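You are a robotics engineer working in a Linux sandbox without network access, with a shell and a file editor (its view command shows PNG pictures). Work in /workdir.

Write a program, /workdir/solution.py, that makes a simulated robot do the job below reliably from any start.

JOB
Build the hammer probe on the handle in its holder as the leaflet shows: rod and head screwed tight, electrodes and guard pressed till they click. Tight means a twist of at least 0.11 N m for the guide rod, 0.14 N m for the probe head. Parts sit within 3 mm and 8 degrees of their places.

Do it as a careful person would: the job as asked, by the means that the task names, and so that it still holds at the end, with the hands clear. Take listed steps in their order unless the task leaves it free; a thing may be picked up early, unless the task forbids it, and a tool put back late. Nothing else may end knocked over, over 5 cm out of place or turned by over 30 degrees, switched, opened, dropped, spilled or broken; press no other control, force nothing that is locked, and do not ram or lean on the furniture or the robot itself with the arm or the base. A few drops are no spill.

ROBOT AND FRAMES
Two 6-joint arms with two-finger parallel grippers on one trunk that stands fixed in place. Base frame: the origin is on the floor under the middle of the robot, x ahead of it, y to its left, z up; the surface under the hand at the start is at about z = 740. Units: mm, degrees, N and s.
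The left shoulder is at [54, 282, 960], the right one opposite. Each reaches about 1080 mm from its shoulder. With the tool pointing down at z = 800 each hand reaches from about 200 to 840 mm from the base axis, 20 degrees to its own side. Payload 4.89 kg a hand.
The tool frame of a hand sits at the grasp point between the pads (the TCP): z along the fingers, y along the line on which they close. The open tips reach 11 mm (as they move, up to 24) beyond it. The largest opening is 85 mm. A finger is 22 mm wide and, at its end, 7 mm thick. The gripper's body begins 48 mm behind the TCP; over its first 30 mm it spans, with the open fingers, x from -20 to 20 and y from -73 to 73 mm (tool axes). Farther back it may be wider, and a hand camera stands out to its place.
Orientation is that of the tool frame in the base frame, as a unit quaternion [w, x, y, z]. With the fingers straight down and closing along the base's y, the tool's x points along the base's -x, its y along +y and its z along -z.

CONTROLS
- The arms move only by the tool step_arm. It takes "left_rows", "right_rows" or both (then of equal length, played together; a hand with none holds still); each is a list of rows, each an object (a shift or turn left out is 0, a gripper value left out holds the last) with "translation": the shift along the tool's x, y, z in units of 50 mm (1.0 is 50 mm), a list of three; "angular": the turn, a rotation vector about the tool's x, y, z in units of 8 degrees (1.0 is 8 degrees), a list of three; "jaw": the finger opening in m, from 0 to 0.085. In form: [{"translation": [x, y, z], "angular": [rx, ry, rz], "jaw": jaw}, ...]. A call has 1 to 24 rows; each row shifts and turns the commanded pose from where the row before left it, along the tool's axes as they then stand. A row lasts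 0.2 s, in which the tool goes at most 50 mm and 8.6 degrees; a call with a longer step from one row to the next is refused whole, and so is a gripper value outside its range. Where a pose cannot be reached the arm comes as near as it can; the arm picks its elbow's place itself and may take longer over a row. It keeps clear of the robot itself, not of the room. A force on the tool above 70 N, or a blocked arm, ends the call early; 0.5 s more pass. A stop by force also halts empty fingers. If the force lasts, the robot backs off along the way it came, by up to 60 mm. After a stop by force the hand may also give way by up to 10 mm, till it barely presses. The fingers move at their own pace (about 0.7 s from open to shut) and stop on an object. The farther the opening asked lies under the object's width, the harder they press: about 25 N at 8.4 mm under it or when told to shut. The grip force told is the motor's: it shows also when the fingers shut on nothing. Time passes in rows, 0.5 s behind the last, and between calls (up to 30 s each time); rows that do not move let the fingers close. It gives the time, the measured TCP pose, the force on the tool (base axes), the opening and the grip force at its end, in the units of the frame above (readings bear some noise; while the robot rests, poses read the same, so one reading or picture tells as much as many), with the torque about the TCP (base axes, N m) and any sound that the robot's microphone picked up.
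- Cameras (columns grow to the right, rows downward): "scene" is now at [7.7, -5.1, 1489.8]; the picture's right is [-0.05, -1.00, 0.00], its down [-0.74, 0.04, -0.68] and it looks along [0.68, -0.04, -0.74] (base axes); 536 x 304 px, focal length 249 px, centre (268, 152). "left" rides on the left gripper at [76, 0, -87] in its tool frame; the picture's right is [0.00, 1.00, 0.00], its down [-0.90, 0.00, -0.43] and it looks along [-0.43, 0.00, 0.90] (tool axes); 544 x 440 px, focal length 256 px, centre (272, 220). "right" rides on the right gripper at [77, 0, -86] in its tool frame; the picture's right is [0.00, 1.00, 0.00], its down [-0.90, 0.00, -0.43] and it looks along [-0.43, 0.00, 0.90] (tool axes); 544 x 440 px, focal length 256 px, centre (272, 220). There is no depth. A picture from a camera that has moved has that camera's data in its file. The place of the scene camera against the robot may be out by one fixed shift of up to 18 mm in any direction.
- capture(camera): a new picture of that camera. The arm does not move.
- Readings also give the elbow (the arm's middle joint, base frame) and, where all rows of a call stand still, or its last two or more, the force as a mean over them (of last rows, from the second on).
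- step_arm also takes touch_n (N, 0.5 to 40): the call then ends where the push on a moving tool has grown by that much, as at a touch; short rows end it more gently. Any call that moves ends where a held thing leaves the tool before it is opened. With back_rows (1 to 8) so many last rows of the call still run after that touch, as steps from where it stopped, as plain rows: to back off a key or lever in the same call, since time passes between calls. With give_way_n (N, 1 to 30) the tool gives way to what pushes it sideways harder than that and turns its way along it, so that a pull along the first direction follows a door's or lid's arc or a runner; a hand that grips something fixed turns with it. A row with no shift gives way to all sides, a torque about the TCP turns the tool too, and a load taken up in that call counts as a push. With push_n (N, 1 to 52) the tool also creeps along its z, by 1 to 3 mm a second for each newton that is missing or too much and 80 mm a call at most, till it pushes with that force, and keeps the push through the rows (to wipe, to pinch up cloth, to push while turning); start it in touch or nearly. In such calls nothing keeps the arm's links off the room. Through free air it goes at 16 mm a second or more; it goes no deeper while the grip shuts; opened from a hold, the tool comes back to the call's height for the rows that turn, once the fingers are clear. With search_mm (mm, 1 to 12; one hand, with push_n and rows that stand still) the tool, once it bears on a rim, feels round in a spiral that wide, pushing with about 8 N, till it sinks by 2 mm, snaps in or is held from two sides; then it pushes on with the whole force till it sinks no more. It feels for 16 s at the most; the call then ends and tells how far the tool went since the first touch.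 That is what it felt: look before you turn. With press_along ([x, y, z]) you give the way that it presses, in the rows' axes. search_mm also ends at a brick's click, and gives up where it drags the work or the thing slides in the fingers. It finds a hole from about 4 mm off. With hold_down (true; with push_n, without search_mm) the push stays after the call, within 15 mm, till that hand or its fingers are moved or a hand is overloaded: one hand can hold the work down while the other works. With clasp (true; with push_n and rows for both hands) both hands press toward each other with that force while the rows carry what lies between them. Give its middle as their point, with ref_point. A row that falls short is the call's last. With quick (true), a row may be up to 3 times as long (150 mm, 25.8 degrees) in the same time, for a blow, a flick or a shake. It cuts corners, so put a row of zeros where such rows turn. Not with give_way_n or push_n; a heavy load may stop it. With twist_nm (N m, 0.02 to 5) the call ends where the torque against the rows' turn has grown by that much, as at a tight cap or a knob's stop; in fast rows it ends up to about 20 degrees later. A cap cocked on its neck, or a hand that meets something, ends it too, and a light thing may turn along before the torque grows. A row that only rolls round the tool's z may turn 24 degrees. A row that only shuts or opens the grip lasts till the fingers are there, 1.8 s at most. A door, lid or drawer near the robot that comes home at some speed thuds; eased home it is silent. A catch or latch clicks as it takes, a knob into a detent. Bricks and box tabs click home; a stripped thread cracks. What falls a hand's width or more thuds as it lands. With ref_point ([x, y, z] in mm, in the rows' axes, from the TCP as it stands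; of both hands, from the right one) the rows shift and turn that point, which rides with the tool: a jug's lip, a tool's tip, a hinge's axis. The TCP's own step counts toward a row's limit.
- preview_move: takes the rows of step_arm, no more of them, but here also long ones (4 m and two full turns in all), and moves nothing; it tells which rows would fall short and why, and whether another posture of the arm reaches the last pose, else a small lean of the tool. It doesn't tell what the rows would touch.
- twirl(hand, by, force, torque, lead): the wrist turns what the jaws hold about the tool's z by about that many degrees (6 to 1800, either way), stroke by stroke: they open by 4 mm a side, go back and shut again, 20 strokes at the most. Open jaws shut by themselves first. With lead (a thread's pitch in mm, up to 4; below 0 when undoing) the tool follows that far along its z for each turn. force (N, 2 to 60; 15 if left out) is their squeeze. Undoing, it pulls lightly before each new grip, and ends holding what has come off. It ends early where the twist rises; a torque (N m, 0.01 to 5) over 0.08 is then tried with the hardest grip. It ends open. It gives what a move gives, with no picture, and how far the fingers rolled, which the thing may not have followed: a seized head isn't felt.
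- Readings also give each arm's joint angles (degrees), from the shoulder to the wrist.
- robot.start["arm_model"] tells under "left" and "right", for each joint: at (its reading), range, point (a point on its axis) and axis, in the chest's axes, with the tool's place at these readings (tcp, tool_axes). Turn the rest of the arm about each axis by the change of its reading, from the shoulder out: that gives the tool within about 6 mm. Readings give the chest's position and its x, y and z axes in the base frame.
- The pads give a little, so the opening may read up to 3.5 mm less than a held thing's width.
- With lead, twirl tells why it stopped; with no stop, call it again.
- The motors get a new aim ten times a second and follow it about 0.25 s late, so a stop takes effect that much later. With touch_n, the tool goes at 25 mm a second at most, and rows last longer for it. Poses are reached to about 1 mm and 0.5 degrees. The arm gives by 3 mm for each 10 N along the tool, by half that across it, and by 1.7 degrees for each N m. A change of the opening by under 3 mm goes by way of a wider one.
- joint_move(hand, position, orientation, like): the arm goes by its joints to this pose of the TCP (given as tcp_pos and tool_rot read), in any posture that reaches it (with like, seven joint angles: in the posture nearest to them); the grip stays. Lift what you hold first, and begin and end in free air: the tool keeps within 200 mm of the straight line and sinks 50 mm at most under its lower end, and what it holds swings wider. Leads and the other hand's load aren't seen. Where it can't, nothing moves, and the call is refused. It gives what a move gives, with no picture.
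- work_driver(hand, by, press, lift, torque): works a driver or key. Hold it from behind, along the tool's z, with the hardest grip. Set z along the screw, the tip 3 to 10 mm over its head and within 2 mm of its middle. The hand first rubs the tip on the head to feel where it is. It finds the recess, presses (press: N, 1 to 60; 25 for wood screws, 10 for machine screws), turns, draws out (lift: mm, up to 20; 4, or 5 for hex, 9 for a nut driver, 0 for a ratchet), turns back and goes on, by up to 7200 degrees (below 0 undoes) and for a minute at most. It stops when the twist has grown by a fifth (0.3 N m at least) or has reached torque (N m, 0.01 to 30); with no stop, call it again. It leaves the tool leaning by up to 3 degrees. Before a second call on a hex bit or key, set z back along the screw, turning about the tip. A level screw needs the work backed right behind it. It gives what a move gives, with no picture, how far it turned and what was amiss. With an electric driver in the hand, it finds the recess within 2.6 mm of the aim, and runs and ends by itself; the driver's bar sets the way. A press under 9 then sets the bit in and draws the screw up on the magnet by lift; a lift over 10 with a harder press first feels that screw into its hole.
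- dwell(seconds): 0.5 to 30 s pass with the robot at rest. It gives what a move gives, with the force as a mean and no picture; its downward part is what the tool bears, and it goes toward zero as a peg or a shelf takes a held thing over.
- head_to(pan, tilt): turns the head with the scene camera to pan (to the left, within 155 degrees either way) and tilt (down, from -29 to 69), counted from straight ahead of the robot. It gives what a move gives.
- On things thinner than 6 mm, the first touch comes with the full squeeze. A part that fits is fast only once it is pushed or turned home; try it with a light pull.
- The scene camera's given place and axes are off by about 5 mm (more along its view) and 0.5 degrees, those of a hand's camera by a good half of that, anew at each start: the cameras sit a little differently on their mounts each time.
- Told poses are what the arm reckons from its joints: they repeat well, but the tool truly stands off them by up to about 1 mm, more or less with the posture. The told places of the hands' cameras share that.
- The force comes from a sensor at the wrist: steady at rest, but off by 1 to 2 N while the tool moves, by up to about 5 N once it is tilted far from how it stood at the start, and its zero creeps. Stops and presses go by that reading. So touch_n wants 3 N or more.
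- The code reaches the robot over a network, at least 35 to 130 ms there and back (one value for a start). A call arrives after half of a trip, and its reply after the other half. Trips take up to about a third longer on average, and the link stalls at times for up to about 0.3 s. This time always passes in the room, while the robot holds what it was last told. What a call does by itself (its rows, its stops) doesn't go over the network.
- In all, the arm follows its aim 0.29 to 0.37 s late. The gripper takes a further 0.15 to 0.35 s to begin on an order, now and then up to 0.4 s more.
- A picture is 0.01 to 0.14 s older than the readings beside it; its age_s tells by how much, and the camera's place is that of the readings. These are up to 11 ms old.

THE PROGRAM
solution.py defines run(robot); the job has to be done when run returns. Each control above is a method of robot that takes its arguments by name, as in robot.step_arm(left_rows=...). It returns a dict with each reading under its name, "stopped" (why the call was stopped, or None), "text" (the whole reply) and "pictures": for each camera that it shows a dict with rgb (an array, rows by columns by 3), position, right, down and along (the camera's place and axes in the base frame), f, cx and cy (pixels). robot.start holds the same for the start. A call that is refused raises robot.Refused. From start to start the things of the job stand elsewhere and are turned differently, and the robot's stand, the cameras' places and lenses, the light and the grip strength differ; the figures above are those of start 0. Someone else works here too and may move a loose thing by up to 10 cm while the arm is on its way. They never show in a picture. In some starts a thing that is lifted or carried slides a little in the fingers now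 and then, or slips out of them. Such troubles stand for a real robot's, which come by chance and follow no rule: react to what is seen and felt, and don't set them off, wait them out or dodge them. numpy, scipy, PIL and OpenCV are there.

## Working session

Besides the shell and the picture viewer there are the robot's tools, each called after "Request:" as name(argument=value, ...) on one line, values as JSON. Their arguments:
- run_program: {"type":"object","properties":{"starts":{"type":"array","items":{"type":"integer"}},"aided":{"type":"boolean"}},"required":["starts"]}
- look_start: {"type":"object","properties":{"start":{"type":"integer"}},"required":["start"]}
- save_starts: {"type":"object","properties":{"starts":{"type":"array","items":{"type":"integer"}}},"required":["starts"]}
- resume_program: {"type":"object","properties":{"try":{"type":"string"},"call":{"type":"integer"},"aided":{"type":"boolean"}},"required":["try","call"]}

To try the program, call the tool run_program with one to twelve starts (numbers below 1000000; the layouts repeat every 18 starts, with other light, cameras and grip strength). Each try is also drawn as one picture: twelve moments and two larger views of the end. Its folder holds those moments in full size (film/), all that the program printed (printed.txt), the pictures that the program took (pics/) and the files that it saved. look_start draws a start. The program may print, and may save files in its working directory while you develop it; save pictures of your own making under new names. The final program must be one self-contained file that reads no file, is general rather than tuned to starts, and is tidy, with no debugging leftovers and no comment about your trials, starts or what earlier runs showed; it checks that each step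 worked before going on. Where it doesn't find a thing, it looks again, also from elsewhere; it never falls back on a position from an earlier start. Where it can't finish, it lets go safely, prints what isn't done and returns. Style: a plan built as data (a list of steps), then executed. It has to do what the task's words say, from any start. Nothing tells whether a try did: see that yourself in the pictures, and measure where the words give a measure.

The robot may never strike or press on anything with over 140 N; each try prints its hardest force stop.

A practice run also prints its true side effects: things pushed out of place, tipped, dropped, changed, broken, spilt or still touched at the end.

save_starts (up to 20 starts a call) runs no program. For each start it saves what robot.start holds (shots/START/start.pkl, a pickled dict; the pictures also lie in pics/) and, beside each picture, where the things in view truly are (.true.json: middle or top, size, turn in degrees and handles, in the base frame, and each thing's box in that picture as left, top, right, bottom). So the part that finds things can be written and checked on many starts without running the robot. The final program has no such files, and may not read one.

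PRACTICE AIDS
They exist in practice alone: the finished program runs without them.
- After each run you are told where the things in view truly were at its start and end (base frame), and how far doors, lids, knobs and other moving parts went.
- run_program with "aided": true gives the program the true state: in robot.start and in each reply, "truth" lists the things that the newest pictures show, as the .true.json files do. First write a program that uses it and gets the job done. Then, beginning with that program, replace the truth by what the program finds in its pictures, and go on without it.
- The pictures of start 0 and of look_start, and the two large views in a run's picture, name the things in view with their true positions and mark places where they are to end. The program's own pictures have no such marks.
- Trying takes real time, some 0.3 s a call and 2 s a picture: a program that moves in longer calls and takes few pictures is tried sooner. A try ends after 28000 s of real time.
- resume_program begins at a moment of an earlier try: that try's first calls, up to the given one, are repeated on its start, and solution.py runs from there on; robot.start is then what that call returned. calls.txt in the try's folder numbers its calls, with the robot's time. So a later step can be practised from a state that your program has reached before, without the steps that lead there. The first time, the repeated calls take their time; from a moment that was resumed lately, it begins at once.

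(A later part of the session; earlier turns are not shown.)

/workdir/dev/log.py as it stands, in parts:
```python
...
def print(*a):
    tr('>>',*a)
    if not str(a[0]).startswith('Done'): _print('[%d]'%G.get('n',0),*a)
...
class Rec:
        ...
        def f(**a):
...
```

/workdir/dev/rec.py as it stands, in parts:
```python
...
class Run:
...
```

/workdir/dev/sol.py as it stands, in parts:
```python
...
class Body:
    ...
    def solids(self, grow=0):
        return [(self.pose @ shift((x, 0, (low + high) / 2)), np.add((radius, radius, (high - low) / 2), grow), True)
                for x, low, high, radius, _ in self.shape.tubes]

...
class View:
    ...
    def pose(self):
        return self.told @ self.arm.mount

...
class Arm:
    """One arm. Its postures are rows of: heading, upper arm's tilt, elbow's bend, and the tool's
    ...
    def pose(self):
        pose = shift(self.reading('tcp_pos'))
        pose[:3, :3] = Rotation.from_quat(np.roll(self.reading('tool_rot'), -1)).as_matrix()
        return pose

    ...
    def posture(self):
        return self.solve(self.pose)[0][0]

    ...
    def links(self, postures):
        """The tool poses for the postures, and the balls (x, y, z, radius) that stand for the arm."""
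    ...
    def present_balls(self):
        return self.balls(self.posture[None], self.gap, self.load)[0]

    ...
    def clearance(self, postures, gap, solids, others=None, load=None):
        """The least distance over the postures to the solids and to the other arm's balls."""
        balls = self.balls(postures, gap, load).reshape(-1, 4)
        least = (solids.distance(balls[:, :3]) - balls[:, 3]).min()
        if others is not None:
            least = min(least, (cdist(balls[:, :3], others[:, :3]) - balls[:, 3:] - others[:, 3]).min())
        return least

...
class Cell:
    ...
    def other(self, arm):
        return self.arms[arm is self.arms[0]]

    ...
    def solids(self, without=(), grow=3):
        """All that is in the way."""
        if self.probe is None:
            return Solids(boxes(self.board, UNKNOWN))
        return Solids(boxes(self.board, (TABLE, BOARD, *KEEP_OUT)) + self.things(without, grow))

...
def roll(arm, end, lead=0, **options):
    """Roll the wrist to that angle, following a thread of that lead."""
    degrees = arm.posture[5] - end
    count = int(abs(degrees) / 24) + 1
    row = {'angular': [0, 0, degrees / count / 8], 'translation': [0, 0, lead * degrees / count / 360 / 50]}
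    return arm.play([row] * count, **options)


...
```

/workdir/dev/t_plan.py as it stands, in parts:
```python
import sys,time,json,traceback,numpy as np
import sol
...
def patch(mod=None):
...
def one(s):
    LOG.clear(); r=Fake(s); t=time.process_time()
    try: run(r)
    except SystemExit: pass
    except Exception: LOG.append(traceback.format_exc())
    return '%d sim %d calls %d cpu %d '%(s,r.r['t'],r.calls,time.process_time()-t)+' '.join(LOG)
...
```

View /tmp/m.png

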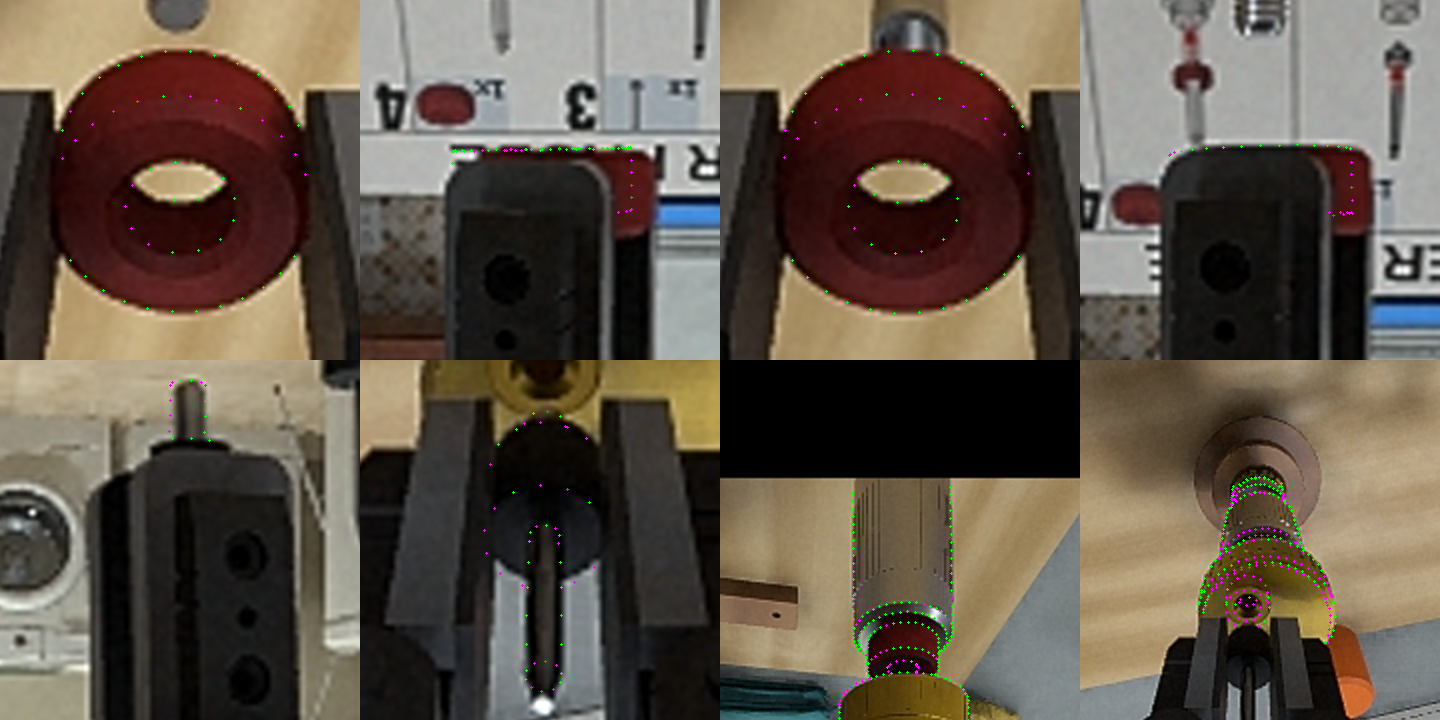

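```bash
cd /workdir && cat > /tmp/t.py <<'E'
from rec import *
for st,a,b in ((2,129,143),(3,112,118),(5,110,120),(2,297,318),(3,276,295),(5,290,307),(0,290,308)):
    R=Run('018',st); print('==',st)
    for n,k,arg,o in R.rec:
        if a<=n<=b and k=='step_arm':
            h='left' if 'left_rows' in arg else 'right'; g='right' if h=='left' else 'left'
            rows=arg[h+'_rows']
            if len(rows)==3 and not rows[0]:
                yaw=lambda h:np.degrees(np.arctan2(*Rotation.from_quat(np.roll(o[h+'_tool_rot'],-1)).as_matrix()[1::-1,1]))
                print(n,'yaw %.1f other %.1f'%(yaw(h),yaw(g)),o[h+'_ft_torque'],o[h+'_ft_force'],o[g+'_ft_torque'],o[g+'_ft_force'],o[h+'_finger_gap'])
print(o['text'])
E
dev/py /tmp/t.py
```

```text
== 2
130 yaw -150.4 other 14.5 [-0.02, -0.1, -0.03] [-0.4, -0.2, 0.8] [-0.08, -0.08, 0.05] [-0.8, 1.1, -0.2] 39.9
133 yaw -157.6 other 14.3 [-0.01, -0.05, 0.08] [-1.1, -1.5, 0.8] [-0.03, -0.09, -0.01] [0.4, 2.5, -0.1] 21.6
135 yaw -165.7 other 14.1 [0.08, -0.09, 0.13] [-0.9, -1.7, 0.3] [-0.08, -0.1, -0.07] [-0.2, 2.4, -0.4] 21.6
137 yaw -168.5 other 14.1 [0.06, -0.11, 0.15] [-0.9, -1.3, 0.5] [-0.06, -0.11, -0.07] [-0.3, 2.0, -0.1] 21.6
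139 yaw -171.4 other 14.0 [0.01, -0.09, 0.15] [-0.8, -0.7, 0.9] [-0.05, -0.09, -0.05] [-0.5, 1.1, -0.3] 21.6
141 yaw -174.5 other 13.9 [0.08, -0.06, 0.49] [-1.3, -3.1, 0.4] [-0.19, -0.02, -0.31] [0.5, 2.2, -0.3] 21.9
== 3
113 yaw -149.5 other 14.6 [0.13, 0.18, 0.2] [2.2, -0.2, -1.2] [0.18, 0.08, -0.1] [0.8, -0.7, 0.7] 40.0
116 yaw -157.2 other 14.3 [0.07, 0.16, 0.42] [1.6, -0.5, -0.9] [0.17, 0.05, -0.29] [1.7, 0.6, 0.6] 21.6
== 5
111 yaw -150.1 other 14.6 [0.03, 0.03, 0.0] [0.0, -0.1, -0.3] [0.12, 0.12, 0.03] [0.6, -1.3, -0.4] 39.9
114 yaw -157.7 other 14.2 [-0.01, 0.07, 0.17] [1.1, 0.6, -0.2] [0.21, 0.04, -0.12] [0.2, -1.4, -0.1] 21.6
116 yaw -160.6 other 14.2 [0.05, 0.04, 0.16] [0.3, -0.2, -0.3] [0.16, 0.06, -0.18] [0.1, -1.8, -0.5] 21.6
118 yaw -163.8 other 14.3 [0.07, 0.08, 0.19] [1.1, 0.2, -0.1] [0.16, -0.01, -0.13] [-0.6, -1.7, -0.6] 21.6
== 2
301 yaw 137.6 other 14.5 [0.04, 0.04, 0.0] [0.3, -0.3, 0.3] [0.0, -0.05, 0.11] [-0.6, 1.1, -0.1] 63.6
304 yaw 129.8 other 14.3 [0.06, 0.02, 0.14] [-0.1, -0.6, 0.2] [-0.07, -0.06, 0.0] [-0.5, 1.1, -0.3] 45.6
306 yaw 127.1 other 14.3 [-0.02, 0.06, 0.16] [0.2, 0.0, 0.0] [0.01, -0.03, -0.03] [-0.4, 0.5, 0.0] 45.6
308 yaw 124.1 other 14.1 [0.06, 0.01, 0.19] [0.0, -0.5, 0.1] [-0.11, -0.03, -0.09] [-0.3, 1.0, -0.6] 45.6
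310 yaw 121.2 other 14.1 [0.0, -0.01, 0.19] [-0.2, -0.2, 0.1] [-0.1, -0.04, -0.09] [-0.4, 1.3, -0.3] 45.6
312 yaw 118.1 other 14.1 [0.06, -0.01, 0.19] [-0.3, -0.4, 0.0] [0.02, -0.04, -0.06] [-0.9, 0.8, 0.3] 45.6
314 yaw 115.2 other 14.1 [0.05, -0.02, 0.19] [-0.4, -0.2, 0.0] [-0.05, -0.01, -0.11] [-0.5, 1.1, 0.2] 45.6
316 yaw 112.8 other 13.6 [-0.01, -0.1, 0.49] [-0.4, -0.7, 0.2] [-0.05, -0.07, -0.31] [-0.7, 0.8, 0.0] 45.6
== 3
280 yaw 120.9 other 14.4 [0.16, 0.12, -0.01] [0.9, -1.3, -0.3] [0.2, 0.16, -0.13] [1.5, -1.2, 0.7] 64.1
283 yaw 113.0 other 14.3 [0.17, 0.06, 0.09] [0.5, -1.7, -0.3] [0.12, 0.13, -0.23] [1.2, -0.6, 0.3] 45.1
285 yaw 105.2 other 14.2 [0.17, 0.1, 0.15] [0.7, -1.7, -0.4] [0.14, 0.12, -0.28] [1.4, -0.9, 0.2] 45.1
287 yaw 102.2 other 14.2 [0.04, 0.09, 0.21] [0.8, -0.6, -0.7] [0.1, 0.12, -0.32] [1.3, -0.2, 0.2] 45.1
289 yaw 99.4 other 14.1 [0.17, -0.01, 0.19] [0.1, -1.3, -0.6] [0.1, 0.14, -0.34] [1.4, -0.2, 0.2] 45.1
291 yaw 96.5 other 14.2 [0.08, 0.1, 0.17] [0.6, -0.9, -1.0] [0.15, 0.11, -0.3] [1.1, -0.3, 0.5] 45.1
293 yaw 94.2 other 13.2 [0.13, 0.08, 0.73] [0.3, -1.5, -0.3] [0.1, 0.12, -0.86] [1.3, -0.6, 0.2] 45.1
== 5
294 yaw 120.5 other 15.2 [0.17, 0.03, 0.0] [0.3, -1.2, 0.0] [0.19, 0.08, 0.09] [0.5, -2.2, 0.1] 64.5
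297 yaw 113.1 other 14.8 [0.06, -0.18, 0.12] [-1.1, -0.5, 0.3] [0.17, 0.08, -0.09] [0.5, -1.8, -0.2] 45.3
299 yaw 110.1 other 14.8 [0.16, -0.16, 0.15] [-1.1, -1.3, 0.5] [0.15, 0.11, -0.13] [0.8, -1.4, -0.1] 45.3
301 yaw 107.1 other 14.7 [0.16, -0.04, 0.17] [-0.2, -1.3, 0.1] [0.16, 0.11, -0.13] [0.9, -1.7, -0.4] 45.3
303 yaw 104.1 other 14.7 [0.17, -0.06, 0.18] [-0.3, -1.2, 0.1] [0.21, 0.1, -0.12] [0.7, -2.0, -0.2] 45.3
305 yaw 101.5 other 14.4 [0.06, -0.04, 0.42] [-0.5, -1.0, 0.1] [0.18, 0.12, -0.39] [1.5, -1.7, 0.1] 45.3
== 0
294 yaw 73.7 other 164.8 [0.04, 0.03, -0.01] [0.0, -0.4, -0.1] [-0.07, 0.01, 0.15] [1.7, 0.5, -0.6] 64.0
297 yaw 66.3 other 164.6 [0.05, 0.02, 0.13] [0.0, -0.4, -0.3] [-0.04, 0.0, 0.0] [1.1, 0.8, -0.8] 45.5
299 yaw 63.2 other 164.5 [0.08, 0.07, 0.15] [0.3, -0.6, 0.0] [0.03, -0.02, -0.01] [1.4, 0.5, -1.2] 45.5
301 yaw 60.2 other 164.5 [-0.02, -0.01, 0.17] [-0.2, 0.0, 0.2] [0.0, 0.0, -0.02] [1.4, 0.9, -1.2] 45.5
303 yaw 57.4 other 164.5 [0.01, 0.02, 0.17] [0.1, -0.1, -0.3] [-0.01, -0.02, -0.03] [1.3, 0.7, -1.0] 45.5
305 yaw 54.4 other 164.4 [0.06, -0.01, 0.2] [0.1, -0.5, 0.3] [-0.05, 0.03, 0.01] [2.2, 0.9, -0.9] 45.5
307 yaw 51.4 other 164.4 [0.02, 0.04, 0.22] [0.1, -0.3, 0.0] [-0.09, -0.01, -0.06] [1.8, 1.1, -0.5] 45.5
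t: 805.2
left_tcp_pos: [479.7, 379.7, 1030.5]
left_tool_rot: [0.002, -0.003, 1.0, 0.001]
left_ft_force: [0.2, -0.3, -0.4]
left_ft_torque: [0.02, 0.07, 0.0]
left_finger_gap: 68.8
left_grip_force: 0.0
left_joint angles: [-13.0, -10.6, 0.0, 116.2, 105.7, 90.0, -12.7]
left_elbow: [-15.0, 396.1, 1378.2]
right_tcp_pos: [479.9, -380.6, 1030.5]
right_tool_rot: [0.001, 0.0, 1.0, 0.0]
right_ft_force: [-0.1, -1.0, 0.6]
right_ft_torque: [0.15, -0.01, 0.01]
right_finger_gap: 30.0
right_grip_force: 0.1
right_joint angles: [-13.2, -10.6, 0.0, 116.2, 105.7, 90.0, -13.2]
right_elbow: [-14.1, -394.9, 1378.0]
left joints allow a turn about the tool's z of: [160.0, -180.0]
chest position: [-0.0, -0.0, 960.1]
chest axes: [[1.0, 0.0001, 0.0], [-0.0001, 1.0, 0.0], [0.0, 0.0, 1.0]]
head pan, tilt: [-3.1, 47.4]
```

```bash
cd /workdir && cat > /tmp/t.py <<'E'
import t_plan,sol,sys
from sol import *
t_plan.patch()
rt=Arm.route
def route(s,end):
    try: return rt(s,end)
    except Failed:
        so,ot=s.cell.solids(),s.cell.other(s).present_balls()
        print('FAIL',s.name,[f.name for f in __import__('traceback').extract_stack()[-5:-1]],'start',s.posture.round(),s.pose[:3,3].round(),'end',end.round(),s.links(end[None])[0][0,:3,3].round(),'other',s.cell.other(s).posture.round(),s.cell.other(s).pose[:3,3].round())
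        for p in np.linspace(s.posture,end,9): print('   %.0f/%.0f'%(s.clearance(p[None],s.gap,so),s.clearance(p[None],s.gap,so,ot)),end='')
        print(); raise
Arm.route=route
for s in (1,17): t_plan.one(s)
E
dev/py /tmp/t.py; sed -n '/^21[2-9] /,/^226 /p' runs/018_start5/trace.txt | cut -c1-150
```

```text
FAIL left ['carry_out', 'examine', 'park', 'travel'] start [-42.  42.  81. -55.  57.  30.] [ 682.  -48. 1072.] end [ 13. -10. 116.  -0.  -0. -13.] [ 480.  380. 1030.] other [ 20.  46.  35.   0.   0. 108.] [ 760.  -20. 1068.]
   58/12   44/-2   76/38   128/55   154/107   154/154   154/154   154/154   154/154
FAIL right ['carry_out', 'bring_on', 'park', 'travel'] start [ 18.  31.  98. -52.  35.  24.] [ 677.   72. 1035.] end [-13. -10. 116.  -0.   0.  13.] [ 480. -380. 1030.] other [-13.  30.  70.  -0.  -0. -17.] [ 710.  130. 1021.]
   78/7   113/37   154/98   154/154   154/154   154/154   154/154   154/154   154/154
FAIL right ['run', 'stand_back', 'park', 'travel'] start [ 18.  31.  98. -52.  35.  24.] [ 677.   72. 1035.] end [-13. -10. 116.  -0.   0.  13.] [ 480. -380. 1030.] other [-13.  30.  70.  -0.  -0. -17.] [ 710.  130. 1021.]
   78/7   113/37   154/98   154/154   154/154   154/154   154/154   154/154   154/154
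212 380    r 9   p [695.5, -136.4, 985.1] F [-0.9, -1.5, 0.0] Tz 0.0 oF [-0.5, 0.5, 0.2] 0.01 gap 26.1 8.7 
213 382    r 7   p [758.9, -20.6, 1006.8] F [-0.3, -1.6, 0.1] Tz 0.0 oF [-0.3, -0.3, 0.3] -0.01 gap 26.1 9.7 
213 382 watch 
214 386    l 14   p [637.6, -0.8, 1058.8] F [0.2, -3.0, -1.5] Tz 0.36 oF [-0.2, -0.8, -0.6] -0.03 gap 54.0 0.1 
215 388    l 4   p [680.2, -48.3, 1018.1] F [0.4, -2.7, -1.0] Tz 0.32 oF [0.1, -1.1, -0.3] -0.03 gap 54.0 0.0 
216 389    r 2   p [758.9, -20.9, 1006.9] F [-0.7, -0.9, -0.5] Tz -0.01 oF [0.4, -2.8, -1.2] 0.35 gap 26.1 8.9 
218 389 refine sight_load buffer [217, 218] score 0.35 moved [0.2, -1.9, -2.3] 1.7 err[0.6, -1.9, -3.4] tilt 2/1 yaw 15/-125.0
218 389 refine sight_probe probe [217, 218] score 0.48 moved [-0.4, -0.3, 0.4] 0.1 err[-1.9, -0.3, 0.1] tilt 0/0 yaw -0/-90.0
219 390    r 3   p [759.1, -20.2, 991.1] F [-1.3, -1.3, 1.3] Tz -0.01 oF [0.6, -3.1, -1.1] 0.39 gap 26.1 9.3 
221 390 refine sight_load buffer [220, 221] score 0.48 moved [-0.7, 0.9, 1.8] 0.6 err[-0.2, -0.7, -1.4] tilt 1/3 yaw 15/-125.0
221 390 refine sight_probe probe [220, 221] score 0.47 moved [0.1, 0.1, 0.0] 0.0 err[-1.8, -0.2, 0.1] tilt 0/0 yaw -0/-90.0
221 390 >> Setback (slide the second buffer onto the rod): there is no free way for the left arm
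221 390 stand_back 
222 393    l 5   p [595.7, -18.7, 1077.1] F [0.8, -3.3, -1.8] Tz 0.43 oF [-0.2, -0.7, 0.6] -0.01 gap 54.0 0.1 
223 397    l 14   p [481.8, 380.2, 1030.3] F [-0.6, 0.6, 0.2] Tz -0.01 oF [0.0, -0.8, 0.5] 0.0 gap 54.0 0.0 
224 398    r 2   p [759.4, -19.7, 1005.8] F [0.0, -0.7, 0.4] Tz -0.02 oF [-0.3, 0.6, 0.3] 0.0 gap 26.1 9.4 
225 402    r 19   p [480.6, -380.7, 1031.0] F [0.4, -0.5, 0.1] Tz -0.03 oF [-0.6, 0.2, 0.3] 0.01 gap 26.1 8.5 
225 402 ===== slide the second buffer onto the rod
226 407    r 19   p [757.8, -19.4, 1010.2] F [-0.5, -2.2, 0.4] Tz -0.01 oF [-0.6, -0.1, 0.0] 0.0 gap 26.1 9.6 
```

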